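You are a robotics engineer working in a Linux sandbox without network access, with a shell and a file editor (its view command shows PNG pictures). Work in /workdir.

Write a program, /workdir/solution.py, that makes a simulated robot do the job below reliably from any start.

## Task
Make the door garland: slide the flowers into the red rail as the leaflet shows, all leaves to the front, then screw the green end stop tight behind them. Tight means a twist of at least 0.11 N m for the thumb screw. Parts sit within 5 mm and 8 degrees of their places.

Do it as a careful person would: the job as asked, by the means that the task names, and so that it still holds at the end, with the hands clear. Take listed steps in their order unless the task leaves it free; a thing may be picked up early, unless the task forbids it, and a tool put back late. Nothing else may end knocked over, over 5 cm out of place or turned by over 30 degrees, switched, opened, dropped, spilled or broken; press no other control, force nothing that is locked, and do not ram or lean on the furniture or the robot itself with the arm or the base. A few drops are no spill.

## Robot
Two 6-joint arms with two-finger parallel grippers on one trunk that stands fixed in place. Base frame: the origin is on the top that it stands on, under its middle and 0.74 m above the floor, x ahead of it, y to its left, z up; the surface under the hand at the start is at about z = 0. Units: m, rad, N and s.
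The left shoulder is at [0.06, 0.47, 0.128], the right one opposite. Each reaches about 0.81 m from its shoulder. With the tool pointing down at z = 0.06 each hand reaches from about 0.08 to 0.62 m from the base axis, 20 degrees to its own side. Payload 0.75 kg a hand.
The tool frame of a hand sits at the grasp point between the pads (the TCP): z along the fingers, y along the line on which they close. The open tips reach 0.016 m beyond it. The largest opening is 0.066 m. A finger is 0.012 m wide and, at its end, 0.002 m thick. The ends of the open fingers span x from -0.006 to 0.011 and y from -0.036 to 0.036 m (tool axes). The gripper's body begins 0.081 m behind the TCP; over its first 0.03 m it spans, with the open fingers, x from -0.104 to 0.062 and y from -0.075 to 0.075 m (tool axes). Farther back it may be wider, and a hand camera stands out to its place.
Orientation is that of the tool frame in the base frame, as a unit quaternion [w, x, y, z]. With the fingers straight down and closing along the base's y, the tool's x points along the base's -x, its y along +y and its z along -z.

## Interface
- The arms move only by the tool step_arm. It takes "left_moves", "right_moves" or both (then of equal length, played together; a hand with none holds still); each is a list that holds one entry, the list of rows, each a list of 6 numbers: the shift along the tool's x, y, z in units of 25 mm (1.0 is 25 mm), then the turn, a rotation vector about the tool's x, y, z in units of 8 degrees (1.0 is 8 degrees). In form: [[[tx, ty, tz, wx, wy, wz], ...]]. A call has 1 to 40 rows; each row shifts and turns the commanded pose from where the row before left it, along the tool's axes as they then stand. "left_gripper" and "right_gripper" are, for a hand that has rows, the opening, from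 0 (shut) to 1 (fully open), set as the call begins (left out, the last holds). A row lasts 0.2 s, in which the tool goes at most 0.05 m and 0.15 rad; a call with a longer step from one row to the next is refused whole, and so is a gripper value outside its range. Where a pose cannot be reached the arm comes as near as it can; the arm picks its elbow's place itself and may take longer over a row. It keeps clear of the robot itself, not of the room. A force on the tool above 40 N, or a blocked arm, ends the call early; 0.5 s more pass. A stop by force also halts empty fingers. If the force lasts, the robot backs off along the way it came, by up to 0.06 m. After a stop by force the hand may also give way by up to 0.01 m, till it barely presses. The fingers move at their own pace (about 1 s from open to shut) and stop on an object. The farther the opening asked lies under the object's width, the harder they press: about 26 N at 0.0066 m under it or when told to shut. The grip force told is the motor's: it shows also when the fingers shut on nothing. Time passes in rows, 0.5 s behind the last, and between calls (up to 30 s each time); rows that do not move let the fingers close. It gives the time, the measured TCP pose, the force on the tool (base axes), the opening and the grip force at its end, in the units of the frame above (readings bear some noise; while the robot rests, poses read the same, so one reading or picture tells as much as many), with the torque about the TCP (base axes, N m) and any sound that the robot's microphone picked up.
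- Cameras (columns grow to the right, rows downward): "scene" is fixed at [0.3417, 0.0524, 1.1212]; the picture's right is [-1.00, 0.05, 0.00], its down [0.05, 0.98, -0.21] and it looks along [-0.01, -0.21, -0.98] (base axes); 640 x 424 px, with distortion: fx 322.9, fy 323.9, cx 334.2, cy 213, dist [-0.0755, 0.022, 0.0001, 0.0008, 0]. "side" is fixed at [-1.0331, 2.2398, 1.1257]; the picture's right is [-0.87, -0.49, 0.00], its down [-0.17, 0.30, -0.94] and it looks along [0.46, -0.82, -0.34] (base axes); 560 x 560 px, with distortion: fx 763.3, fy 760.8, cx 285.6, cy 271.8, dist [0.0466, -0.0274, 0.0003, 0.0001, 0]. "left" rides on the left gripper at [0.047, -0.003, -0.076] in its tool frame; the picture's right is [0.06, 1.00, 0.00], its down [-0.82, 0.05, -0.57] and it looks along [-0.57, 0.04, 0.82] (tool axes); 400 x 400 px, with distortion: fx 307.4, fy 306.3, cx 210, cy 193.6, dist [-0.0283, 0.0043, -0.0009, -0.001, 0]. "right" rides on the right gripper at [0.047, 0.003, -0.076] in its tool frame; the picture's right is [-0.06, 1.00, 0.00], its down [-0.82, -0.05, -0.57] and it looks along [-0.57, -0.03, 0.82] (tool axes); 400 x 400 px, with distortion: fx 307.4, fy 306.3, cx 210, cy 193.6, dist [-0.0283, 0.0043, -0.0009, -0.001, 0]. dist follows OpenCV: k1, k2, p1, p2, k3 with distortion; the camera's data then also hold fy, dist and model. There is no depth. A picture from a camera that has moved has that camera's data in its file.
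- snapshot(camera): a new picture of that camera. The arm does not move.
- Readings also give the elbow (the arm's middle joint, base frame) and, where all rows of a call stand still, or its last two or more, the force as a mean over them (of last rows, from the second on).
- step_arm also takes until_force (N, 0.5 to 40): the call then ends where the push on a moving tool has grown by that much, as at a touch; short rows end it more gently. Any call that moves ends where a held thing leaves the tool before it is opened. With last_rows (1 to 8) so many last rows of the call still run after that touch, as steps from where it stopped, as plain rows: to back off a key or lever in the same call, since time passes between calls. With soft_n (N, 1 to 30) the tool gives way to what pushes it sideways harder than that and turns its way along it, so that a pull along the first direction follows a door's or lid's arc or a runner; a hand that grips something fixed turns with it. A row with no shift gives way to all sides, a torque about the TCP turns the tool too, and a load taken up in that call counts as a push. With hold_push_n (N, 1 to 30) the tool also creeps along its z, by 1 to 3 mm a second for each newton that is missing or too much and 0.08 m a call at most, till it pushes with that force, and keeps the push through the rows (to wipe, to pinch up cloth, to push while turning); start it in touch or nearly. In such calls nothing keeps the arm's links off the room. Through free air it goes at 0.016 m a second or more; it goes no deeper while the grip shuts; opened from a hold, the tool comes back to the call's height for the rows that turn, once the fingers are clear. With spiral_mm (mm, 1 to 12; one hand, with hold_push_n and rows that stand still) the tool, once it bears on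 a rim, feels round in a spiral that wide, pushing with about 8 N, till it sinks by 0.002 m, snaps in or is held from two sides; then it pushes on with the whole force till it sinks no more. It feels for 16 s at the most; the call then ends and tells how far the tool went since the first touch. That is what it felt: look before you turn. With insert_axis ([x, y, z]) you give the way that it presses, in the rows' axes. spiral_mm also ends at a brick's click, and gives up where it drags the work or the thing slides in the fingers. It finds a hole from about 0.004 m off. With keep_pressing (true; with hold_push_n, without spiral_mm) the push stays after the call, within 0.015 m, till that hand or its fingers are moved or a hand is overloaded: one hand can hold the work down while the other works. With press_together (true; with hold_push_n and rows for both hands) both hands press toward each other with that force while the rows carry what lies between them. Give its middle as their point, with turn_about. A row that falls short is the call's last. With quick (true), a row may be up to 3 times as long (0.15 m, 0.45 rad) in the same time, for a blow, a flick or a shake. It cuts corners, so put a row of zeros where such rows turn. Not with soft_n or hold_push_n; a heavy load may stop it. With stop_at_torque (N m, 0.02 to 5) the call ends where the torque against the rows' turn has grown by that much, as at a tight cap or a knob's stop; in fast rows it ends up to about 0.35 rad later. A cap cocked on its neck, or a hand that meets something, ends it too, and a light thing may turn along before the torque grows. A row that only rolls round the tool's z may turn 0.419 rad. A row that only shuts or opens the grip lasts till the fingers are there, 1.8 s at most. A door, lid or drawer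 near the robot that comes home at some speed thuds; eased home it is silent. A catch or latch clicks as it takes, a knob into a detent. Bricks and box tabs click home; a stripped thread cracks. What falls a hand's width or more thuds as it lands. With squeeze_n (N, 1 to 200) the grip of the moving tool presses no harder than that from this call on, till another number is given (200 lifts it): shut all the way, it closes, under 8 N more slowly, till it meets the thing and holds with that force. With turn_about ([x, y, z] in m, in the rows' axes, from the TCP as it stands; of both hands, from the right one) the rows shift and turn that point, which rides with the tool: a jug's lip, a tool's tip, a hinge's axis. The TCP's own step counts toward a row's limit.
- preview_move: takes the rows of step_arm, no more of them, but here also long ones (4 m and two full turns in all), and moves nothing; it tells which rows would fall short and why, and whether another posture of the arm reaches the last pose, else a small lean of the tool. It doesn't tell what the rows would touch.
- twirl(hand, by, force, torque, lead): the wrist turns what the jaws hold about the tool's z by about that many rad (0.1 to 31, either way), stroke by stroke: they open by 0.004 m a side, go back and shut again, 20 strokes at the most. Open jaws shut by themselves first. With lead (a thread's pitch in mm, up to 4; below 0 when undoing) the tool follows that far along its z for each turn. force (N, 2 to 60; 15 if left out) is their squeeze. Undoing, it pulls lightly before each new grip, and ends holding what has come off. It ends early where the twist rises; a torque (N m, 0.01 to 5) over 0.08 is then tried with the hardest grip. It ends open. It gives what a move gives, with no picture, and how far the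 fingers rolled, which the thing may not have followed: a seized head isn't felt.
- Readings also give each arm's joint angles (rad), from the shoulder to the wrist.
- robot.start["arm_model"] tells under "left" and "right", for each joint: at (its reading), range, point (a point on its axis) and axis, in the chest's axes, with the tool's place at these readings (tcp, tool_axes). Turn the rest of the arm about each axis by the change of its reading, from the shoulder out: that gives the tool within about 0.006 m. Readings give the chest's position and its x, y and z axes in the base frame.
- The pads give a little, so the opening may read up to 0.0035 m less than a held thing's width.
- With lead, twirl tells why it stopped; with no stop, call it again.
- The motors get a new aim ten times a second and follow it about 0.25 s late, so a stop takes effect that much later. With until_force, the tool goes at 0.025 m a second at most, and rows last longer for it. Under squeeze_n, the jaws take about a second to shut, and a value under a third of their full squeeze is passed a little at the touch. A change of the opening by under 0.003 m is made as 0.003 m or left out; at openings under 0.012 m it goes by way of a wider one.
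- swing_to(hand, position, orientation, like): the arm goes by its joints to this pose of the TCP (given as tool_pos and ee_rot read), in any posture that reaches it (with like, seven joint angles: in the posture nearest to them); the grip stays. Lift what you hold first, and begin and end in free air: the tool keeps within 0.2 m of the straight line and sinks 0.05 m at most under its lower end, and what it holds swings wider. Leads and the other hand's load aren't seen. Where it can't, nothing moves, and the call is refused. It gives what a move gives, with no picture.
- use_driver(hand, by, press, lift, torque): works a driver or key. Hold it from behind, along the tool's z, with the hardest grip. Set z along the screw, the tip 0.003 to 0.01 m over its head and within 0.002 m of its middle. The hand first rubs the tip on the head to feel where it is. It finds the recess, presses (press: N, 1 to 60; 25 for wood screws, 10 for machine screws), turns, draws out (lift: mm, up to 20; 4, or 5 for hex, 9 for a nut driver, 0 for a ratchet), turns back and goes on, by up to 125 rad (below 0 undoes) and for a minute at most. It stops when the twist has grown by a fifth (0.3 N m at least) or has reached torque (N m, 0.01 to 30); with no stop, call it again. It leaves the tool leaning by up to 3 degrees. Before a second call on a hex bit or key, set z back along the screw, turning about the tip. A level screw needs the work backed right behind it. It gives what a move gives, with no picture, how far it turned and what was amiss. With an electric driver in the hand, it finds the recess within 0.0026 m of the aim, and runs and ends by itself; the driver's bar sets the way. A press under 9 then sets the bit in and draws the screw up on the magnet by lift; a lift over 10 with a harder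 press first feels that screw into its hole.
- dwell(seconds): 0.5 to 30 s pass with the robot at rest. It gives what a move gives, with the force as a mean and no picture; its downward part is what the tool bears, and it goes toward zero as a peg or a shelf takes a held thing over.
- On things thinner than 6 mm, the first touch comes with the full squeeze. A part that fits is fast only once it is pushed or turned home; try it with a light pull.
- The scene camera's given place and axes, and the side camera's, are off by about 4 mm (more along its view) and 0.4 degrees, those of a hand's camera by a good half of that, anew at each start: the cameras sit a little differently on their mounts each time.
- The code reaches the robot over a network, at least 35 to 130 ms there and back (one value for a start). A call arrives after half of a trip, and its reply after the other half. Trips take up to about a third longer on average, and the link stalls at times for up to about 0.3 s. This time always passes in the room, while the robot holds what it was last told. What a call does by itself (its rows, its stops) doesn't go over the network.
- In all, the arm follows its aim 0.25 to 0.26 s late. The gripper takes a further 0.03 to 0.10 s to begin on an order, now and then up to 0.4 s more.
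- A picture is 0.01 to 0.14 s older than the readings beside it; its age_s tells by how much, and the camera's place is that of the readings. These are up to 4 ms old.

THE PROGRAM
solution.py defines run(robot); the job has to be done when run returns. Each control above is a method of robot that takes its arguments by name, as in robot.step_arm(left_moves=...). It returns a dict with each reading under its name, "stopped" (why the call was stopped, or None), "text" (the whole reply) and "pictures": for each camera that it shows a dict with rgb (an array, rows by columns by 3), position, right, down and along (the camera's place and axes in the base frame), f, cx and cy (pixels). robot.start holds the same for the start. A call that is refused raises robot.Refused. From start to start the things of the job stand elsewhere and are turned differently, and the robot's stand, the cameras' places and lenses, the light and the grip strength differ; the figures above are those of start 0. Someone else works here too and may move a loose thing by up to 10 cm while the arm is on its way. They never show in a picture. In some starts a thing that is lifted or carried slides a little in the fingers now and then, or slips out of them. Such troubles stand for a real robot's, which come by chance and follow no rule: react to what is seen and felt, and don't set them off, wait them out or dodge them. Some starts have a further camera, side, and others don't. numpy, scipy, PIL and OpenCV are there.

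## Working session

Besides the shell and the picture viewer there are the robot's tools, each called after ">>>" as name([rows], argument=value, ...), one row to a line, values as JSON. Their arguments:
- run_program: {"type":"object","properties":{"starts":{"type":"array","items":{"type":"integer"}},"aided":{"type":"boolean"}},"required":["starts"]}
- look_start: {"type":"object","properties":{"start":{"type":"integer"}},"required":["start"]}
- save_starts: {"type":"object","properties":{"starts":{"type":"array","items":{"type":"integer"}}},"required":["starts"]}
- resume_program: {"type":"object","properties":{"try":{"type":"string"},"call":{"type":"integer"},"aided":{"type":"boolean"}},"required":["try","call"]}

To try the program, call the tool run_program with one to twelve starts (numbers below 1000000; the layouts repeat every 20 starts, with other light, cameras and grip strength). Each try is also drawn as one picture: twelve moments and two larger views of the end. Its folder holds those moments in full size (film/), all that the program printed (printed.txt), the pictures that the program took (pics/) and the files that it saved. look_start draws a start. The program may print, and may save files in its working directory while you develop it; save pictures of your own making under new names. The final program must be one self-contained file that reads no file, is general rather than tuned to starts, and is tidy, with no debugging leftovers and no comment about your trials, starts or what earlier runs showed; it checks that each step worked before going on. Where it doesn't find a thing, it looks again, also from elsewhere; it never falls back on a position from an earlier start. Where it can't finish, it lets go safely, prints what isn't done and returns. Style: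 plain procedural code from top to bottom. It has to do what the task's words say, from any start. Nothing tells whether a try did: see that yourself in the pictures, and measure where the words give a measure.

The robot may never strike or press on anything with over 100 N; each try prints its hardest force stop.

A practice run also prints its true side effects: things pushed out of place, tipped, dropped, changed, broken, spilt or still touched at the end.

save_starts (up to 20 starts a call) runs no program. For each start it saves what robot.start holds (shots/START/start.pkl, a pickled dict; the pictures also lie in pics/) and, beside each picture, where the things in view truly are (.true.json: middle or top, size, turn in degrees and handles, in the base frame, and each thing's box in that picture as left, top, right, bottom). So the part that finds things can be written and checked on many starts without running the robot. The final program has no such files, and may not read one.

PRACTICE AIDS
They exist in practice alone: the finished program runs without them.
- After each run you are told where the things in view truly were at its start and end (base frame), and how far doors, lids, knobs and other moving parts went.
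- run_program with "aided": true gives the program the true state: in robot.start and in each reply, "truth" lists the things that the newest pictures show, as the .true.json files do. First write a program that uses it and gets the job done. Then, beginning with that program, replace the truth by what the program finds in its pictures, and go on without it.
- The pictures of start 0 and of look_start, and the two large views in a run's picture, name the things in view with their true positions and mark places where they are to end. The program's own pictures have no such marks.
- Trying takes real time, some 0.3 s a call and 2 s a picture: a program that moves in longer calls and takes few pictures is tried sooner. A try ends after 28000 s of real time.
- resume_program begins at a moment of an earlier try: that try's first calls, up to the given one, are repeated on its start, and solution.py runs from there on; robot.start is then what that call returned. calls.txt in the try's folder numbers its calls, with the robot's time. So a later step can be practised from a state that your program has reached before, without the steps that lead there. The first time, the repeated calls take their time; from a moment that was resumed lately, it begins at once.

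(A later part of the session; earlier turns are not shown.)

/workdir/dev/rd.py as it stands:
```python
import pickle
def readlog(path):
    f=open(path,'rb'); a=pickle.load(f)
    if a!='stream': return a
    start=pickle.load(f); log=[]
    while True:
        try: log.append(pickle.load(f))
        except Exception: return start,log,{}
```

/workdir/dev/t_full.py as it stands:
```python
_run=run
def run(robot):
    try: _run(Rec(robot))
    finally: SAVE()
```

```bash
cd /workdir && ls && ls bak && mkdir -p bak/022 && cp src/*.py bak/022 && cat dev/build.sh && cat dev/sm.py && wc -l src/*.py
```

```text
bak
dev
pics
runs
shots
solution.py
src
start0
v
013
016
017
018
019
#!/bin/bash
# build.sh dev | final
cd /workdir
if [ "$1" = dev ]; then cat src/*.py dev/rec.py dev/t_full.py > solution.py; else cat src/*.py | grep -v '^ *LOG(' > solution.py; fi
python -c "exec(open('solution.py').read())" && wc -l solution.py
exec(open('/workdir/dev/rd.py').read())
# one-screen summary of logs
import pickle,sys,numpy as np,glob,os
for d in sorted(sum((glob.glob(f'/workdir/runs/{a}*') for a in sys.argv[1:] if a[0]!='-'),[])):
    if not os.path.exists(d+'/log.pkl'): continue
    start,log,_=readlog(d+'/log.pkl'); n=0; out=[]; N={}
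    for e in log:
        n=e.get('n',n)
        if e['call']!='note':
            if 'sound' in e['out'].get('text','') : out.append(f"{n}:SOUND({[l for l in e['out']['text'].split(chr(10)) if 'sound' in l][0][-30:]})")
            continue
        t=e['tag']
        if t=='take': out.append(f"{n}:{e['hand'][0]}{'.. GW   OYSR'[0:0]}{ {2:'G',3:'W',6:'O',7:'Y',8:'S',9:'R'}[e['kind']]}"+(f"t{e['tilt']}" if e['tilt']>3 else '')+(f"b{e['b']}" if e['b'] else '')+('' if e.get('direct',abs(e['to'][2]-.018)<.001) else '>'))
        elif t=='SETBACK': out.append(f"{n}:!!{e['why'][:45]}")
        elif t=='load' and (e['q']<.65 or abs(e['change'][:3]).max()>3 or abs(e['change'][3:]).max()>8): out.append(f"{n}:load{e['q']:.2f}{np.round(e['change']).astype(int).tolist()}".replace(' ',''))
        elif t=='inrail' and e['q']>0.2 and (e['q']<.55 or e['found']<.4 or e['gain']<220): out.append(f"{n}:rail q{e['q']:.2f} f{e['found']:.2f} g{e['gain']:.0f}")
        elif t=='board' and e['far']>.003: out.append(f"{n}:board{e['far']*1000:.1f}")
        elif t=='touch': out.append(f"{n}:touch{np.round(e['off']*1000,1).tolist()}".replace(' ',''))
        elif t=='rail':
            if e['found']<.5 or abs(e['at'][:3]).max()>.002: out.append(f"{n}:RAIL{e['found']:.2f}{np.round(e['at'][:3]*1e3).astype(int).tolist()}".replace(' ',''))
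        elif t=='stop': out.append(f"stop{e['q']:.2f}y{e['at'][1]*1e3:.0f}")
        elif t not in('load','inrail','board','settle','standing') : out.append(f"{n}:{t}"+''.join(f" {k}={np.round(v,3).tolist() if not isinstance(v,str) else v}" for k,v in e.items() if k not in('call','tag')))
    print(os.path.basename(d),n,' '.join(out))
   10 src/00_head.py
  311 src/10_arm.py
   75 src/20_paint.py
   98 src/25_models.py
  246 src/30_fit.py
   90 src/40_look.py
   96 src/45_room.py
  281 src/50_find.py
  221 src/60_plan.py
  254 src/70_handle.py
  305 src/80_job.py
 1987 total
```

```bash
cd /workdir && dev/build.sh final && awk 'length>120' solution.py | wc -l && grep -n -i -E "LOG|truth|open\(|start [0-9]|trial|earlier run|debug|TODO" solution.py; diff bak/019/solution_final.py solution.py; ls runs | tail -20
```

```text
1979 solution.py
0
327:# How each paint looks: weight, then the middle and the spread of (warmth, greenness, log brightness).
372:    return (red - blue) / total, (2 * green - red - blue) / total, np.log(total)
732:                trial = laid(nudged(pose, CHANCE.normal(size=6) * spread * 0.8 ** number, pivot))
733:                trial_gain = overlap(views, parts, trial)[0]
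734:                if trial_gain > gain:
735:                    gain, pose = trial_gain, trial
941:    blue = cv2.morphologyEx((view["paints"][BLUE] > 0.9).astype(np.uint8), cv2.MORPH_OPEN, np.ones((3, 3)))
959:    paper = cv2.morphologyEx((view["paints"][WHITE] > 0.5).astype(np.float32), cv2.MORPH_CLOSE, np.ones((5, 5)))
1192:    heap = cv2.morphologyEx(heap, cv2.MORPH_OPEN, np.ones((5, 5)))
337a338,339
>     (GREEN, 0.5, 0.17, 0.45, 4.1, 0.060, 0.060, 0.28),
>     (GREEN, 0.3, 0.25, 0.29, 4.4, 0.045, 0.050, 0.33),
339a342
>     (WHITE, 0.1, 0.22, 0.09, 5.0, 0.035, 0.030, 0.30),
349a353
>     (ORANGE, 0.1, 0.55, -0.38, 3.6, 0.040, 0.045, 0.20),
350a355
>     (YELLOW, 0.4, 0.48, 0.06, 4.4, 0.032, 0.040, 0.28),
353a359
>     (GOLD, 0.2, 0.26, 0.18, 5.1, 0.050, 0.045, 0.22),
1132a1139,1149
> def middle_of(thing):
>     return apply(thing["pose"], KINDS[thing["kind"]]["middle"])
> 
> 
> def is_credible(thing, known):
>     """Whether a find suits the pictures and is more than the fringe of a known thing.
>     When several looks have led nowhere, a poorer match will do."""
>     return (thing["quality"] > (0.45 if S["setbacks"] < 4 else 0.25) and thing["gain"] > 200
>             and all(math.dist(middle_of(thing), middle_of(other)) > 0.015 for other in known))
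> 
> 
1153,1154c1170,1171
<             thing = thing_at(near, kind, spots[0]) if near else {"quality": 0, "gain": 0}
<             if thing["quality"] > 0.45 and thing["gain"] > 200:
---
>             thing = thing_at(near, kind, spots[0]) if near else None
>             if thing and is_credible(thing, known + things + likely):
1181c1198
<     middle = apply(thing["pose"], KINDS[thing["kind"]]["middle"])
---
>     middle = middle_of(thing)
1380c1397
<     things = others_than(thing)
---
>     things, shape = others_than(thing), KINDS[thing["kind"]]
1393c1410,1412
<         cost += 0.3 * grasp["askew"] + (pitch / (35 * DEG)) ** 2 + left / (6 * DEG)
---
>         heights = (shape["wire"] - shape["middle"]) @ grasp["pose"][:3, :3] @ down(0, pitch)[2]
>         fall = max(0.0, -heights.min() - 0.025)  # a flower let go on the tip of its leaf would tumble
>         cost += 0.3 * grasp["askew"] + (pitch / (35 * DEG)) ** 2 + left / (6 * DEG) + 200 * fall
1512c1531
<     middle = apply(thing["pose"], KINDS[thing["kind"]]["middle"])
---
>     middle = middle_of(thing)
1654c1673
<     S["held"], S["stale"] = None, True
---
>     S.update(held=None, stale=True, setbacks=S["setbacks"] + 1)
1728c1747
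<     if seen["quality"] < 0.5 or not stands_in_rail(seen, -0.012, 0.005):
---
>     if seen["quality"] < 0.35 or not stands_in_rail(seen, -0.012, 0.005):
1877c1896
<     """Slides a flower under the lips and then as far as it goes; tells whether it got there."""
---
>     """Slides a flower under the lips and then as far as it goes; tells whether it was seen to get there."""
1881c1900
<         if y > end - 0.0015 - more:
---
>         if more and y > end - 0.0015 - more:
1886c1905
<             push(thing, y, end + more)
---
>             push(thing, min(y, end), end + more)
1929a1949
>                 S["setbacks"] = 0
1950c1970,1971
<     S.update(loose=[], fixed=[], tried=[], held=None, stale=True, surveys=0, clutter=np.zeros(FIELD_SIZE[::-1]))
---
>     S.update(loose=[], fixed=[], tried=[], held=None, stale=True, surveys=0, setbacks=0)
>     S["clutter"] = np.zeros(FIELD_SIZE[::-1])
019_start63
019_start64
020_start250019
020_start31418
020_start65
020_start66
020_start67
020_start68
020_start69
020_start70
020_start71
020_start72
020_start77702
020_start900003
021_start101
021_start119
021_start250019
021_start79
021_start81
021_start99
```

>>> run_program(starts=[139,159,179,121,73,74,75,76,77,78,80,82])

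```text
start 139: the program ran to its end; ended at 2090 s after 1122 calls; force stops 0; side effects: none; picture: runs/022_start139/film.png
truly, at the start (base frame, m): marigold slider middle [0.52, -0.326, 0.017], turned 6.0 degrees; jasmine slider middle [0.524, 0.229, 0.016], turned -37.0 degrees; marigold slider middle [0.395, 0.03, 0.029], turned 171.0 degrees; jasmine slider middle [0.409, -0.178, 0.028], turned 139.0 degrees; rose slider middle [0.378, 0.278, 0.029], turned -83.0 degrees; jasmine slider middle [0.376, -0.257, 0.028], turned 92.0 degrees; marigold slider middle [0.174, -0.125, 0.01], turned -16.0 degrees; jasmine slider middle [0.502, 0.291, 0.016], turned 131.0 degrees; marigold slider middle [0.425, -0.061, 0.029], turned -93.0 degrees; end stop middle [0.263, -0.298, 0.02], turned -82.0 degrees; thumb screw middle [0.333, -0.308, 0.04], turned 90.0 degrees; garland rail middle [0.324, 0.012, 0.019], turned -90.0 degrees; door garland board middle [0.353, -0.028, 0.017], turned -90.0 degrees; door garland leaflet middle [0.609, -0.022, 0.133], turned -89.0 degrees; silk kerchief middle [0.362, 0.459, 0.026], its own corners [[0.254, 0.44, 0.064], [0.275, 0.555, 0.0], [0.502, 0.421, 0.001], [0.413, 0.335, 0.036]], 27% lying open
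truly, at the end (base frame, m): marigold slider middle [0.286, -0.119, 0.035], turned -89.0 degrees; jasmine slider middle [0.319, -0.005, 0.034], turned 90.0 degrees; marigold slider middle [0.284, 0.108, 0.035], turned -90.0 degrees; jasmine slider middle [0.317, 0.07, 0.034], turned -90.0 degrees; rose slider middle [0.285, 0.032, 0.035], turned -90.0 degrees; jasmine slider middle [0.318, 0.145, 0.034], turned -90.0 degrees; marigold slider middle [0.286, -0.043, 0.035], turned -89.0 degrees; jasmine slider middle [0.319, -0.08, 0.034], turned -89.0 degrees; marigold slider middle [0.285, 0.183, 0.035], turned -90.0 degrees; end stop middle [0.319, -0.158, 0.026], turned -90.0 degrees; thumb screw middle [0.32, -0.156, 0.043], turned 90.0 degrees; silk kerchief middle [0.362, 0.459, 0.026], its own corners [[0.254, 0.44, 0.064], [0.275, 0.555, 0.0], [0.502, 0.421, 0.001], [0.413, 0.335, 0.036]], 27% lying open; red tape gun middle [0.361, 0.663, 0.029], turned 2.0 degrees; garland rail middle [0.325, 0.013, 0.019], turned -90.0 degrees
Looking again, since a thing is no longer where it was
Looking again, since the thumb screw is not where it was
Looking again, since no thumb screw was found
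Looking again, since no thumb screw was found
Looking again, since no thumb screw was found
Looking again, since no thumb screw was found
Looking again, since no thumb screw was found
Looking again, since no thumb screw was found
Looking again, since the thumb screw is not where it was
Looking again, since no thumb screw was found
Looking again, since no thumb screw was found
Looking again, since no thumb screw was found
Looking again, since no thumb screw was found
Looking again, since no thumb screw was found
Looking again, since no thumb screw was found
Looking again, since no thumb screw was found
Not done: thumb screw

start 159: the program ran to its end; ended at 1346 s after 745 calls; force stops 0; side effects: none; picture: runs/022_start159/film.png
truly, at the start (base frame, m): marigold slider middle [0.52, -0.327, 0.017], turned 6.0 degrees; jasmine slider middle [0.524, 0.229, 0.016], turned -37.0 degrees; marigold slider middle [0.395, 0.03, 0.029], turned 171.0 degrees; jasmine slider middle [0.409, -0.178, 0.028], turned 139.0 degrees; rose slider middle [0.379, 0.278, 0.029], turned -83.0 degrees; jasmine slider middle [0.376, -0.257, 0.028], turned 92.0 degrees; marigold slider middle [0.174, -0.125, 0.01], turned -16.0 degrees; jasmine slider middle [0.502, 0.291, 0.016], turned 131.0 degrees; marigold slider middle [0.425, -0.061, 0.029], turned -93.0 degrees; end stop middle [0.263, -0.298, 0.02], turned -82.0 degrees; thumb screw middle [0.333, -0.308, 0.04], turned 90.0 degrees; garland rail middle [0.324, 0.012, 0.019], turned -90.0 degrees; door garland board middle [0.353, -0.028, 0.017], turned -90.0 degrees; door garland leaflet middle [0.609, -0.022, 0.133], turned -90.0 degrees; silk kerchief middle [0.363, 0.459, 0.026], its own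 corners [[0.255, 0.44, 0.064], [0.275, 0.555, 0.0], [0.503, 0.421, 0.001], [0.413, 0.335, 0.036]], 27% lying open
truly, at the end (base frame, m): marigold slider middle [0.287, -0.119, 0.035], turned -90.0 degrees; jasmine slider middle [0.319, -0.006, 0.034], turned 90.0 degrees; marigold slider middle [0.286, 0.107, 0.035], turned -90.0 degrees; jasmine slider middle [0.318, 0.069, 0.034], turned 90.0 degrees; rose slider middle [0.286, 0.032, 0.035], turned -90.0 degrees; jasmine slider middle [0.318, 0.145, 0.034], turned 90.0 degrees; marigold slider middle [0.286, -0.043, 0.035], turned -90.0 degrees; jasmine slider middle [0.319, -0.081, 0.034], turned -90.0 degrees; marigold slider middle [0.286, 0.182, 0.035], turned -90.0 degrees; end stop middle [0.318, -0.162, 0.025], turned 90.0 degrees; thumb screw middle [0.319, -0.162, 0.039], turned 74.0 degrees; silk kerchief middle [0.363, 0.459, 0.026], its own corners [[0.255, 0.44, 0.064], [0.275, 0.555, 0.0], [0.503, 0.421, 0.001], [0.413, 0.335, 0.036]], 27% lying open; garland rail middle [0.325, 0.012, 0.019], turned -90.0 degrees; door garland board middle [0.353, -0.027, 0.017], turned -90.0 degrees
Looking again, since a thing is no longer where it was
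The garland is made and its screw is tight.

start 179: the program ran to its end; ended at 1322 s after 742 calls; force stops 0; side effects: none; picture: runs/022_start179/film.png
truly, at the start (base frame, m): marigold slider middle [0.52, -0.326, 0.017], turned 6.0 degrees; jasmine slider middle [0.524, 0.229, 0.016], turned -37.0 degrees; marigold slider middle [0.395, 0.03, 0.029], turned 171.0 degrees; jasmine slider middle [0.409, -0.178, 0.028], turned 139.0 degrees; rose slider middle [0.378, 0.278, 0.029], turned -83.0 degrees; jasmine slider middle [0.376, -0.257, 0.028], turned 92.0 degrees; marigold slider middle [0.174, -0.125, 0.01], turned -16.0 degrees; jasmine slider middle [0.502, 0.291, 0.016], turned 131.0 degrees; marigold slider middle [0.425, -0.061, 0.029], turned -93.0 degrees; end stop middle [0.263, -0.298, 0.02], turned -82.0 degrees; thumb screw middle [0.333, -0.308, 0.04], turned 90.0 degrees; garland rail middle [0.324, 0.012, 0.019], turned -90.0 degrees; door garland board middle [0.353, -0.028, 0.017], turned -90.0 degrees; door garland leaflet middle [0.609, -0.022, 0.133], turned -89.0 degrees; silk kerchief middle [0.362, 0.459, 0.026], its own corners [[0.254, 0.44, 0.064], [0.275, 0.555, 0.0], [0.502, 0.421, 0.001], [0.413, 0.335, 0.036]], 27% lying open
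truly, at the end (base frame, m): marigold slider middle [0.286, -0.117, 0.035], turned -92.0 degrees; jasmine slider middle [0.319, -0.005, 0.034], turned -90.0 degrees; marigold slider middle [0.286, 0.108, 0.035], turned -90.0 degrees; jasmine slider middle [0.319, 0.07, 0.034], turned 90.0 degrees; rose slider middle [0.286, 0.033, 0.035], turned -90.0 degrees; jasmine slider middle [0.319, 0.146, 0.034], turned 90.0 degrees; marigold slider middle [0.286, -0.043, 0.035], turned -90.0 degrees; jasmine slider middle [0.318, -0.08, 0.034], turned 90.0 degrees; marigold slider middle [0.286, 0.183, 0.035], turned -90.0 degrees; end stop middle [0.319, -0.16, 0.025], turned 90.0 degrees; thumb screw middle [0.319, -0.161, 0.039], turned 111.0 degrees; silk kerchief middle [0.362, 0.459, 0.026], its own corners [[0.254, 0.44, 0.064], [0.275, 0.555, 0.0], [0.502, 0.421, 0.001], [0.413, 0.335, 0.036]], 27% lying open; red tape gun middle [0.361, 0.663, 0.029], turned 2.0 degrees; garland rail middle [0.325, 0.013, 0.019], turned -90.0 degrees; door garland board middle [0.353, -0.027, 0.017], turned -90.0 degrees
The garland is made and its screw is tight.

start 121: the program ran to its end; ended at 1273 s after 739 calls; force stops 0; side effects: none; picture: runs/022_start121/film.png
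truly, at the start (base frame, m): marigold slider middle [0.326, -0.414, 0.01], turned 87.0 degrees; jasmine slider middle [0.383, 0.246, 0.028], turned -42.0 degrees; marigold slider middle [0.422, 0.042, 0.029], turned -90.0 degrees; jasmine slider middle [0.448, -0.394, 0.016], turned 162.0 degrees; rose slider middle [0.542, 0.244, 0.017], turned 132.0 degrees; jasmine slider middle [0.507, -0.3, 0.016], turned 51.0 degrees; marigold slider middle [0.268, -0.096, 0.029], turned -179.0 degrees; jasmine slider middle [0.387, 0.117, 0.028], turned 63.0 degrees; marigold slider middle [0.442, -0.216, 0.029], turned 6.0 degrees; end stop middle [0.263, -0.298, 0.02], turned -82.0 degrees; thumb screw middle [0.333, -0.308, 0.04], turned 90.0 degrees; garland rail middle [0.324, 0.012, 0.019], turned -90.0 degrees; door garland board middle [0.353, -0.028, 0.017], turned -90.0 degrees; door garland leaflet middle [0.598, -0.028, 0.133], turned -90.0 degrees; silk kerchief middle [0.362, 0.459, 0.026], its own corners [[0.254, 0.44, 0.064], [0.275, 0.555, 0.0], [0.502, 0.421, 0.001], [0.413, 0.335, 0.036]], 27% lying open
truly, at the end (base frame, m): marigold slider middle [0.286, -0.12, 0.035], turned -88.0 degrees; jasmine slider middle [0.319, -0.081, 0.034], turned 91.0 degrees; marigold slider middle [0.286, -0.044, 0.035], turned -88.0 degrees; jasmine slider middle [0.317, 0.145, 0.034], turned 90.0 degrees; rose slider middle [0.285, 0.032, 0.035], turned -89.0 degrees; jasmine slider middle [0.318, 0.07, 0.034], turned 90.0 degrees; marigold slider middle [0.285, 0.107, 0.035], turned -90.0 degrees; jasmine slider middle [0.318, -0.005, 0.034], turned -89.0 degrees; marigold slider middle [0.285, 0.183, 0.035], turned -90.0 degrees; end stop middle [0.319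, -0.162, 0.025], turned -90.0 degrees; thumb screw middle [0.319, -0.162, 0.039], turned 70.0 degrees; silk kerchief middle [0.362, 0.459, 0.026], its own corners [[0.254, 0.44, 0.064], [0.275, 0.555, 0.0], [0.502, 0.421, 0.001], [0.413, 0.335, 0.036]], 27% lying open; garland rail middle [0.324, 0.013, 0.019], turned -90.0 degrees; door garland board middle [0.353, -0.028, 0.017], turned -90.0 degrees
Looking again, since a thing is no longer where it was
The garland is made and its screw is tight.

start 73: the program ran to its end; ended at 1451 s after 820 calls; force stops 0; side effects: none; picture: runs/022_start73/film.png
truly, at the start (base frame, m): marigold slider middle [0.422, -0.168, 0.029], turned -90.0 degrees; jasmine slider middle [0.391, 0.27, 0.028], turned -164.0 degrees; marigold slider middle [0.415, -0.086, 0.029], turned 104.0 degrees; jasmine slider middle [0.376, -0.255, 0.028], turned -146.0 degrees; rose slider middle [0.422, 0.182, 0.029], turned -90.0 degrees; jasmine slider middle [0.243, -0.205, 0.028], turned 131.0 degrees; marigold slider middle [0.434, -0.392, 0.017], turned -88.0 degrees; jasmine slider middle [0.458, 0.035, 0.028], turned 73.0 degrees; marigold slider middle [0.541, -0.311, 0.017], turned 16.0 degrees; end stop middle [0.252, -0.306, 0.02], turned -115.0 degrees; thumb screw middle [0.333, -0.308, 0.04], turned 90.0 degrees; garland rail middle [0.324, 0.012, 0.019], turned -90.0 degrees; door garland board middle [0.353, -0.028, 0.017], turned -90.0 degrees; door garland leaflet middle [0.613, -0.029, 0.133], turned -92.0 degrees
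truly, at the end (base frame, m): marigold slider middle [0.285, 0.179, 0.035], turned -89.0 degrees; jasmine slider middle [0.317, -0.084, 0.034], turned 90.0 degrees; marigold slider middle [0.285, -0.046, 0.035], turned -90.0 degrees; jasmine slider middle [0.317, 0.067, 0.034], turned -90.0 degrees; rose slider middle [0.285, 0.029, 0.035], turned -90.0 degrees; jasmine slider middle [0.317, 0.142, 0.034], turned 91.0 degrees; marigold slider middle [0.284, 0.104, 0.035], turned -89.0 degrees; jasmine slider middle [0.318, -0.009, 0.034], turned -90.0 degrees; marigold slider middle [0.285, -0.124, 0.035], turned -90.0 degrees; end stop middle [0.317, -0.162, 0.025], turned 90.0 degrees; thumb screw middle [0.317, -0.162, 0.039], turned -109.0 degrees; silk kerchief middle [0.362, 0.459, 0.026], its own corners [[0.254, 0.44, 0.064], [0.275, 0.555, 0.0], [0.502, 0.421, 0.001], [0.413, 0.335, 0.036]], 27% lying open; garland rail middle [0.324, 0.012, 0.019], turned -90.0 degrees; door garland board middle [0.353, -0.028, 0.017], turned -90.0 degrees
Looking again, since the thumb screw is not where it was
The garland is made and its screw is tight.

start 74: the program ran to its end; ended at 1243 s after 718 calls; force stops 0; side effects: none; picture: runs/022_start74/film.png
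truly, at the start (base frame, m): marigold slider middle [0.205, -0.113, 0.029], turned -124.0 degrees; jasmine slider middle [0.451, 0.298, 0.028], turned -13.0 degrees; marigold slider middle [0.389, -0.122, 0.029], turned 173.0 degrees; jasmine slider middle [0.204, -0.212, 0.016], turned 115.0 degrees; rose slider middle [0.433, 0.191, 0.029], turned 101.0 degrees; jasmine slider middle [0.467, -0.167, 0.028], turned -172.0 degrees; marigold slider middle [0.304, -0.431, 0.017], turned -14.0 degrees; jasmine slider middle [0.436, 0.071, 0.028], turned 38.0 degrees; marigold slider middle [0.465, -0.399, 0.017], turned 37.0 degrees; end stop middle [0.263, -0.298, 0.02], turned -82.0 degrees; thumb screw middle [0.333, -0.308, 0.04], turned 90.0 degrees; silk kerchief middle [0.362, 0.459, 0.026], its own corners [[0.254, 0.44, 0.064], [0.275, 0.555, 0.0], [0.502, 0.421, 0.001], [0.413, 0.335, 0.036]], 27% lying open; red tape gun middle [0.361, 0.663, 0.029], turned 2.0 degrees; door garland board middle [0.353, -0.028, 0.017], turned -90.0 degrees; garland rail middle [0.324, 0.012, 0.019], turned -90.0 degrees
truly, at the end (base frame, m): marigold slider middle [0.287, 0.183, 0.035], turned -89.0 degrees; jasmine slider middle [0.318, -0.081, 0.034], turned 90.0 degrees; marigold slider middle [0.286, -0.043, 0.035], turned -90.0 degrees; jasmine slider middle [0.318, 0.145, 0.034], turned -90.0 degrees; rose slider middle [0.286, 0.032, 0.035], turned -90.0 degrees; jasmine slider middle [0.318, 0.07, 0.034], turned 90.0 degrees; marigold slider middle [0.286, 0.107, 0.035], turned -90.0 degrees; jasmine slider middle [0.318, -0.006, 0.034], turned -90.0 degrees; marigold slider middle [0.286, -0.118, 0.035], turned -90.0 degrees; end stop middle [0.318,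 -0.161, 0.025], turned -90.0 degrees; thumb screw middle [0.318, -0.161, 0.039], turned 68.0 degrees; silk kerchief middle [0.362, 0.459, 0.026], its own corners [[0.254, 0.44, 0.064], [0.275, 0.555, 0.0], [0.502, 0.421, 0.001], [0.413, 0.335, 0.036]], 27% lying open; red tape gun middle [0.361, 0.663, 0.029], turned 2.0 degrees; garland rail middle [0.325, 0.013, 0.019], turned -90.0 degrees; door garland board middle [0.354, -0.027, 0.017], turned -90.0 degrees
Looking again, since a thing is no longer where it was
The garland is made and its screw is tight.

start 75: the program ran to its end; ended at 1203 s after 676 calls; force stops 0; side effects: none; picture: runs/022_start75/film.png
truly, at the start (base frame, m): marigold slider middle [0.235, -0.039, 0.029], turned -53.0 degrees; jasmine slider middle [0.528, 0.291, 0.016], turned 64.0 degrees; marigold slider middle [0.404, -0.042, 0.029], turned -177.0 degrees; jasmine slider middle [0.489, -0.382, 0.016], turned -128.0 degrees; rose slider middle [0.375, 0.267, 0.029], turned -88.0 degrees; jasmine slider middle [0.468, 0.213, 0.028], turned 85.0 degrees; marigold slider middle [0.422, -0.182, 0.029], turned 20.0 degrees; jasmine slider middle [0.423, 0.079, 0.028], turned -68.0 degrees; marigold slider middle [0.401, -0.389, 0.017], turned 81.0 degrees; end stop middle [0.263, -0.298, 0.02], turned -82.0 degrees; thumb screw middle [0.333, -0.308, 0.04], turned 90.0 degrees; garland rail middle [0.324, 0.012, 0.019], turned -90.0 degrees; door garland board middle [0.353, -0.028, 0.017], turned -90.0 degrees; door garland leaflet middle [0.626, -0.042, 0.133], turned -90.0 degrees; silk kerchief middle [0.362, 0.459, 0.026], its own corners [[0.254, 0.44, 0.064], [0.275, 0.555, 0.0], [0.502,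 0.421, 0.001], [0.413, 0.335, 0.036]], 27% lying open
truly, at the end (base frame, m): marigold slider middle [0.286, 0.182, 0.035], turned -90.0 degrees; jasmine slider middle [0.318, -0.081, 0.034], turned 91.0 degrees; marigold slider middle [0.286, -0.044, 0.035], turned -89.0 degrees; jasmine slider middle [0.318, 0.145, 0.034], turned 90.0 degrees; rose slider middle [0.286, 0.032, 0.035], turned -90.0 degrees; jasmine slider middle [0.319, -0.006, 0.034], turned -90.0 degrees; marigold slider middle [0.286, 0.107, 0.035], turned -90.0 degrees; jasmine slider middle [0.318, 0.07, 0.034], turned 90.0 degrees; marigold slider middle [0.286, -0.119, 0.035], turned -89.0 degrees; end stop middle [0.318, -0.162, 0.025], turned 90.0 degrees; thumb screw middle [0.318, -0.162, 0.039], turned 78.0 degrees; silk kerchief middle [0.362, 0.459, 0.026], its own corners [[0.254, 0.44, 0.064], [0.275, 0.555, 0.0], [0.502, 0.421, 0.001], [0.413, 0.335, 0.036]], 27% lying open; red tape gun middle [0.361, 0.663, 0.029], turned 2.0 degrees; garland rail middle [0.325, 0.012, 0.019], turned -90.0 degrees; door garland board middle [0.353, -0.027, 0.017], turned -90.0 degrees
The garland is made and its screw is tight.

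start 76: the program ran to its end; ended at 1158 s after 698 calls; force stops 0; side effects: none; picture: runs/022_start76/film.png
truly, at the start (base frame, m): marigold slider middle [0.552, -0.337, 0.017], turned 32.0 degrees; jasmine slider middle [0.505, 0.283, 0.016], turned 115.0 degrees; marigold slider middle [0.191, -0.122, 0.02], turned -89.0 degrees; jasmine slider middle [0.439, -0.342, 0.028], turned -111.0 degrees; rose slider middle [0.435, 0.001, 0.029], turned 58.0 degrees; jasmine slider middle [0.26, -0.185, 0.028], turned -120.0 degrees; marigold slider middle [0.19, -0.345, 0.017], turned 39.0 degrees; jasmine slider middle [0.469, -0.221, 0.028], turned -7.0 degrees; marigold slider middle [0.422, -0.098, 0.029], turned -90.0 degrees; end stop middle [0.263, -0.298, 0.02], turned -82.0 degrees; thumb screw middle [0.333, -0.308, 0.04], turned 90.0 degrees; garland rail middle [0.324, 0.012, 0.019], turned -90.0 degrees; door garland board middle [0.353, -0.028, 0.017], turned -90.0 degrees; door garland leaflet middle [0.618, -0.044, 0.133], turned -86.0 degrees
truly, at the end (base frame, m): marigold slider middle [0.286, -0.117, 0.035], turned -90.0 degrees; jasmine slider middle [0.319, -0.079, 0.034], turned -90.0 degrees; marigold slider middle [0.286, -0.043, 0.035], turned -89.0 degrees; jasmine slider middle [0.319, 0.071, 0.034], turned -90.0 degrees; rose slider middle [0.286, 0.033, 0.035], turned -90.0 degrees; jasmine slider middle [0.318, 0.146, 0.034], turned -90.0 degrees; marigold slider middle [0.286, 0.108, 0.035], turned -90.0 degrees; jasmine slider middle [0.319, -0.005, 0.034], turned -90.0 degrees; marigold slider middle [0.285, 0.183, 0.035], turned -90.0 degrees; end stop middle [0.32, -0.16, 0.025], turned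 -90.0 degrees; thumb screw middle [0.32, -0.161, 0.039], turned 83.0 degrees; silk kerchief middle [0.362, 0.459, 0.026], its own corners [[0.254, 0.44, 0.064], [0.275, 0.555, 0.0], [0.502, 0.421, 0.001], [0.413, 0.335, 0.036]], 27% lying open; garland rail middle [0.325, 0.014, 0.019], turned -90.0 degrees; red tape gun middle [0.361, 0.663, 0.029], turned 2.0 degrees
Looking again, since a thing is no longer where it was
The garland is made and its screw is tight.

start 77: the program ran to its end; ended at 1231 s after 721 calls; force stops 0; side effects: none; picture: runs/022_start77/film.png
truly, at the start (base frame, m): marigold slider middle [0.177, -0.138, 0.029], turned -11.0 degrees; jasmine slider middle [0.416, 0.211, 0.028], turned -109.0 degrees; marigold slider middle [0.385, 0.047, 0.029], turned 99.0 degrees; jasmine slider middle [0.278, -0.389, 0.016], turned 105.0 degrees; rose slider middle [0.342, 0.184, 0.029], turned 9.0 degrees; jasmine slider middle [0.325, -0.253, 0.028], turned 77.0 degrees; marigold slider middle [0.463, -0.324, 0.018], turned -78.0 degrees; jasmine slider middle [0.405, -0.179, 0.028], turned -149.0 degrees; marigold slider middle [0.383, -0.099, 0.029], turned 111.0 degrees; end stop middle [0.202, -0.31, 0.02], turned 148.0 degrees; thumb screw middle [0.283, -0.308, 0.04], turned 90.0 degrees; garland rail middle [0.274, 0.012, 0.019], turned -90.0 degrees; door garland board middle [0.303, -0.028, 0.017], turned -90.0 degrees; door garland leaflet middle [0.562, -0.025, 0.133], turned -86.0 degrees; silk kerchief middle [0.313, 0.459, 0.026], its own corners [[0.205, 0.44, 0.064], [0.225, 0.555, 0.0], [0.453, 0.421, 0.001], [0.363, 0.335, 0.036]], 27% lying open
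truly, at the end (base frame, m): marigold slider middle [0.235, 0.183, 0.035], turned -90.0 degrees; jasmine slider middle [0.269, -0.08, 0.034], turned -90.0 degrees; marigold slider middle [0.235, -0.043, 0.035], turned -90.0 degrees; jasmine slider middle [0.268, 0.145, 0.034], turned 90.0 degrees; rose slider middle [0.235, 0.032, 0.035], turned -90.0 degrees; jasmine slider middle [0.268, 0.07, 0.034], turned 90.0 degrees; marigold slider middle [0.235, 0.108, 0.035], turned -90.0 degrees; jasmine slider middle [0.268, -0.005, 0.034], turned 90.0 degrees; marigold slider middle [0.236, -0.118, 0.035], turned -89.0 degrees; end stop middle [0.268, -0.16, 0.025], turned 90.0 degrees; thumb screw middle [0.268, -0.161, 0.039], turned -70.0 degrees; silk kerchief middle [0.313, 0.459, 0.026], its own corners [[0.205, 0.44, 0.064], [0.225, 0.555, 0.0], [0.453, 0.421, 0.001], [0.363, 0.335, 0.036]], 27% lying open; red tape gun middle [0.312, 0.663, 0.029], turned 2.0 degrees; garland rail middle [0.274, 0.014, 0.019], turned -90.0 degrees; door garland board middle [0.303, -0.027, 0.017], turned -90.0 degrees
Looking again, since the end stop is out of its place
The garland is made and its screw is tight.

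start 78: the program ran to its end; ended at 1315 s after 731 calls; force stops 0; side effects: none; picture: runs/022_start78/film.png
truly, at the start (base frame, m): marigold slider middle [0.188, -0.18, 0.02], turned -103.0 degrees; jasmine slider middle [0.391, 0.319, 0.014], turned 178.0 degrees; marigold slider middle [0.43, 0.011, 0.029], turned -102.0 degrees; jasmine slider middle [0.529, -0.308, 0.016], turned 33.0 degrees; rose slider middle [0.428, 0.135, 0.029], turned 17.0 degrees; jasmine slider middle [0.376, -0.439, 0.016], turned -55.0 degrees; marigold slider middle [0.422, -0.238, 0.029], turned -90.0 degrees; jasmine slider middle [0.508, 0.23, 0.014], turned 83.0 degrees; marigold slider middle [0.422, -0.098, 0.029], turned -90.0 degrees; end stop middle [0.248, -0.28, 0.02], turned 155.0 degrees; thumb screw middle [0.322, -0.259, 0.025], turned -95.0 degrees; garland rail middle [0.324, 0.012, 0.019], turned -90.0 degrees; door garland board middle [0.353, -0.028, 0.017], turned -90.0 degrees; door garland leaflet middle [0.615, -0.019, 0.133], turned -94.0 degrees
truly, at the end (base frame, m): marigold slider middle [0.286, 0.183, 0.035], turned -90.0 degrees; jasmine slider middle [0.319, -0.08, 0.034], turned -90.0 degrees; marigold slider middle [0.286, -0.043, 0.035], turned -90.0 degrees; jasmine slider middle [0.318, 0.145, 0.034], turned 90.0 degrees; rose slider middle [0.285, 0.032, 0.035], turned -90.0 degrees; jasmine slider middle [0.319, 0.07, 0.034], turned -90.0 degrees; marigold slider middle [0.286, 0.108, 0.035], turned -90.0 degrees; jasmine slider middle [0.319, -0.005, 0.034], turned -90.0 degrees; marigold slider middle [0.286, -0.118, 0.035], turned -89.0 degrees; end stop middle [0.318, -0.161, 0.025], turned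 -89.0 degrees; thumb screw middle [0.319, -0.161, 0.039], turned 118.0 degrees; silk kerchief middle [0.362, 0.459, 0.024], its own corners [[0.251, 0.441, 0.06], [0.275, 0.555, 0.0], [0.502, 0.428, 0.001], [0.399, 0.329, 0.039]], 29% lying open; red tape gun middle [0.362, 0.663, 0.029], turned 2.0 degrees; garland rail middle [0.325, 0.013, 0.019], turned -90.0 degrees; door garland board middle [0.353, -0.028, 0.017], turned -90.0 degrees
The garland is made and its screw is tight.

start 80: the program ran to its end; ended at 1199 s after 686 calls; force stops 0; side effects: none; picture: runs/022_start80/film.png
truly, at the start (base frame, m): marigold slider middle [0.176, -0.293, 0.017], turned -148.0 degrees; jasmine slider middle [0.506, 0.307, 0.014], turned 132.0 degrees; marigold slider middle [0.422, 0.042, 0.029], turned -90.0 degrees; jasmine slider middle [0.443, -0.117, 0.028], turned -91.0 degrees; rose slider middle [0.422, 0.182, 0.029], turned -90.0 degrees; jasmine slider middle [0.247, -0.039, 0.028], turned -91.0 degrees; marigold slider middle [0.457, -0.415, 0.017], turned -7.0 degrees; jasmine slider middle [0.462, 0.1, 0.028], turned -55.0 degrees; marigold slider middle [0.38, -0.126, 0.029], turned -1.0 degrees; end stop middle [0.263, -0.298, 0.02], turned -82.0 degrees; thumb screw middle [0.34, -0.278, 0.025], turned 151.0 degrees; red tape gun middle [0.361, 0.663, 0.029], turned 2.0 degrees; silk kerchief middle [0.362, 0.459, 0.026], its own corners [[0.254, 0.44, 0.064], [0.275, 0.555, 0.0], [0.502, 0.421, 0.001], [0.413, 0.335, 0.036]], 27% lying open; brown carton right top flap middle [0.42, 0.864, 0.004], turned to -0.0 degrees (shut 90.0, open 0.0); brown carton right wall middle [0.343, 0.864, 0.004], turned to 2.0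 degrees (shut 90.0, open 0.0); brown carton back top flap middle [0.424, 0.894, 0.011], turned to 0.0 degrees (shut 90.0, open 0.0)
truly, at the end (base frame, m): marigold slider middle [0.286, 0.183, 0.035], turned -90.0 degrees; jasmine slider middle [0.318, -0.081, 0.034], turned -90.0 degrees; marigold slider middle [0.285, -0.043, 0.035], turned -90.0 degrees; jasmine slider middle [0.319, 0.07, 0.034], turned 90.0 degrees; rose slider middle [0.285, 0.032, 0.035], turned -90.0 degrees; jasmine slider middle [0.318, 0.145, 0.034], turned 90.0 degrees; marigold slider middle [0.285, 0.107, 0.035], turned -90.0 degrees; jasmine slider middle [0.319, -0.005, 0.034], turned -90.0 degrees; marigold slider middle [0.285, -0.118, 0.035], turned -90.0 degrees; end stop middle [0.318, -0.162, 0.025], turned -90.0 degrees; thumb screw middle [0.318, -0.161, 0.039], turned 79.0 degrees; silk kerchief middle [0.362, 0.459, 0.026], its own corners [[0.254, 0.44, 0.064], [0.275, 0.555, 0.0], [0.502, 0.421, 0.001], [0.413, 0.335, 0.036]], 27% lying open; red tape gun middle [0.361, 0.663, 0.029], turned 2.0 degrees; garland rail middle [0.325, 0.013, 0.019], turned -90.0 degrees
truly, parts that move: brown carton right top flap turns from 90 (shut) to 0 (open) degrees: -0 at the start, -0 to -0 on the way, -0 at the end; brown carton right wall turns from 90 (shut) to 0 (open) degrees: 2 at the start, 2 to 2 on the way, 2 at the end; brown carton back top flap turns from 90 (shut) to 0 (open) degrees: 0 at the start, 0 to 0 on the way, 0 at the end
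The garland is made and its screw is tight.

start 82: the program ran to its end; ended at 1438 s after 805 calls; force stops 0; side effects: none; picture: runs/022_start82/film.png
truly, at the start (base frame, m): marigold slider middle [0.413, -0.279, 0.029], turned 129.0 degrees; jasmine slider middle [0.428, 0.286, 0.028], turned 37.0 degrees; marigold slider middle [0.436, 0.001, 0.029], turned 25.0 degrees; jasmine slider middle [0.27, -0.382, 0.014], turned 139.0 degrees; rose slider middle [0.575, 0.252, 0.017], turned 104.0 degrees; jasmine slider middle [0.39, 0.118, 0.028], turned 172.0 degrees; marigold slider middle [0.252, -0.133, 0.029], turned -165.0 degrees; jasmine slider middle [0.365, 0.242, 0.028], turned -10.0 degrees; marigold slider middle [0.414, -0.163, 0.029], turned 35.0 degrees; end stop middle [0.263, -0.298, 0.02], turned -82.0 degrees; thumb screw middle [0.318, -0.28, 0.025], turned 164.0 degrees; garland rail middle [0.324, 0.012, 0.019], turned -90.0 degrees; door garland board middle [0.353, -0.028, 0.017], turned -90.0 degrees; door garland leaflet middle [0.611, -0.053, 0.133], turned -90.0 degrees; silk kerchief middle [0.363, 0.459, 0.026], its own corners [[0.255, 0.44, 0.064], [0.275, 0.555, 0.0], [0.503, 0.421, 0.001], [0.413, 0.335, 0.036]], 27% lying open
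truly, at the end (base frame, m): marigold slider middle [0.285, 0.183, 0.035], turned -90.0 degrees; jasmine slider middle [0.318, -0.005, 0.034], turned 90.0 degrees; marigold slider middle [0.286, -0.043, 0.035], turned -90.0 degrees; jasmine slider middle [0.318, -0.08, 0.034], turned 90.0 degrees; rose slider middle [0.285, 0.032, 0.035], turned -90.0 degrees; jasmine slider middle [0.318, 0.145, 0.034], turned -90.0 degrees; marigold slider middle [0.285, 0.107, 0.035], turned -90.0 degrees; jasmine slider middle [0.318, 0.07, 0.034], turned -90.0 degrees; marigold slider middle [0.285, -0.118, 0.035], turned -90.0 degrees; end stop middle [0.318, -0.161, 0.025], turned 91.0 degrees; thumb screw middle [0.319, -0.161, 0.039], turned 100.0 degrees; silk kerchief middle [0.363, 0.459, 0.026], its own corners [[0.255, 0.44, 0.064], [0.275, 0.555, 0.0], [0.503, 0.421, 0.001], [0.413, 0.335, 0.036]], 27% lying open; red tape gun middle [0.362, 0.663, 0.029], turned 2.0 degrees; garland rail middle [0.325, 0.013, 0.019], turned -90.0 degrees; door garland board middle [0.353, -0.027, 0.017], turned -90.0 degrees
Looking again, since a thing is no longer where it was
The garland is made and its screw is tight.
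```

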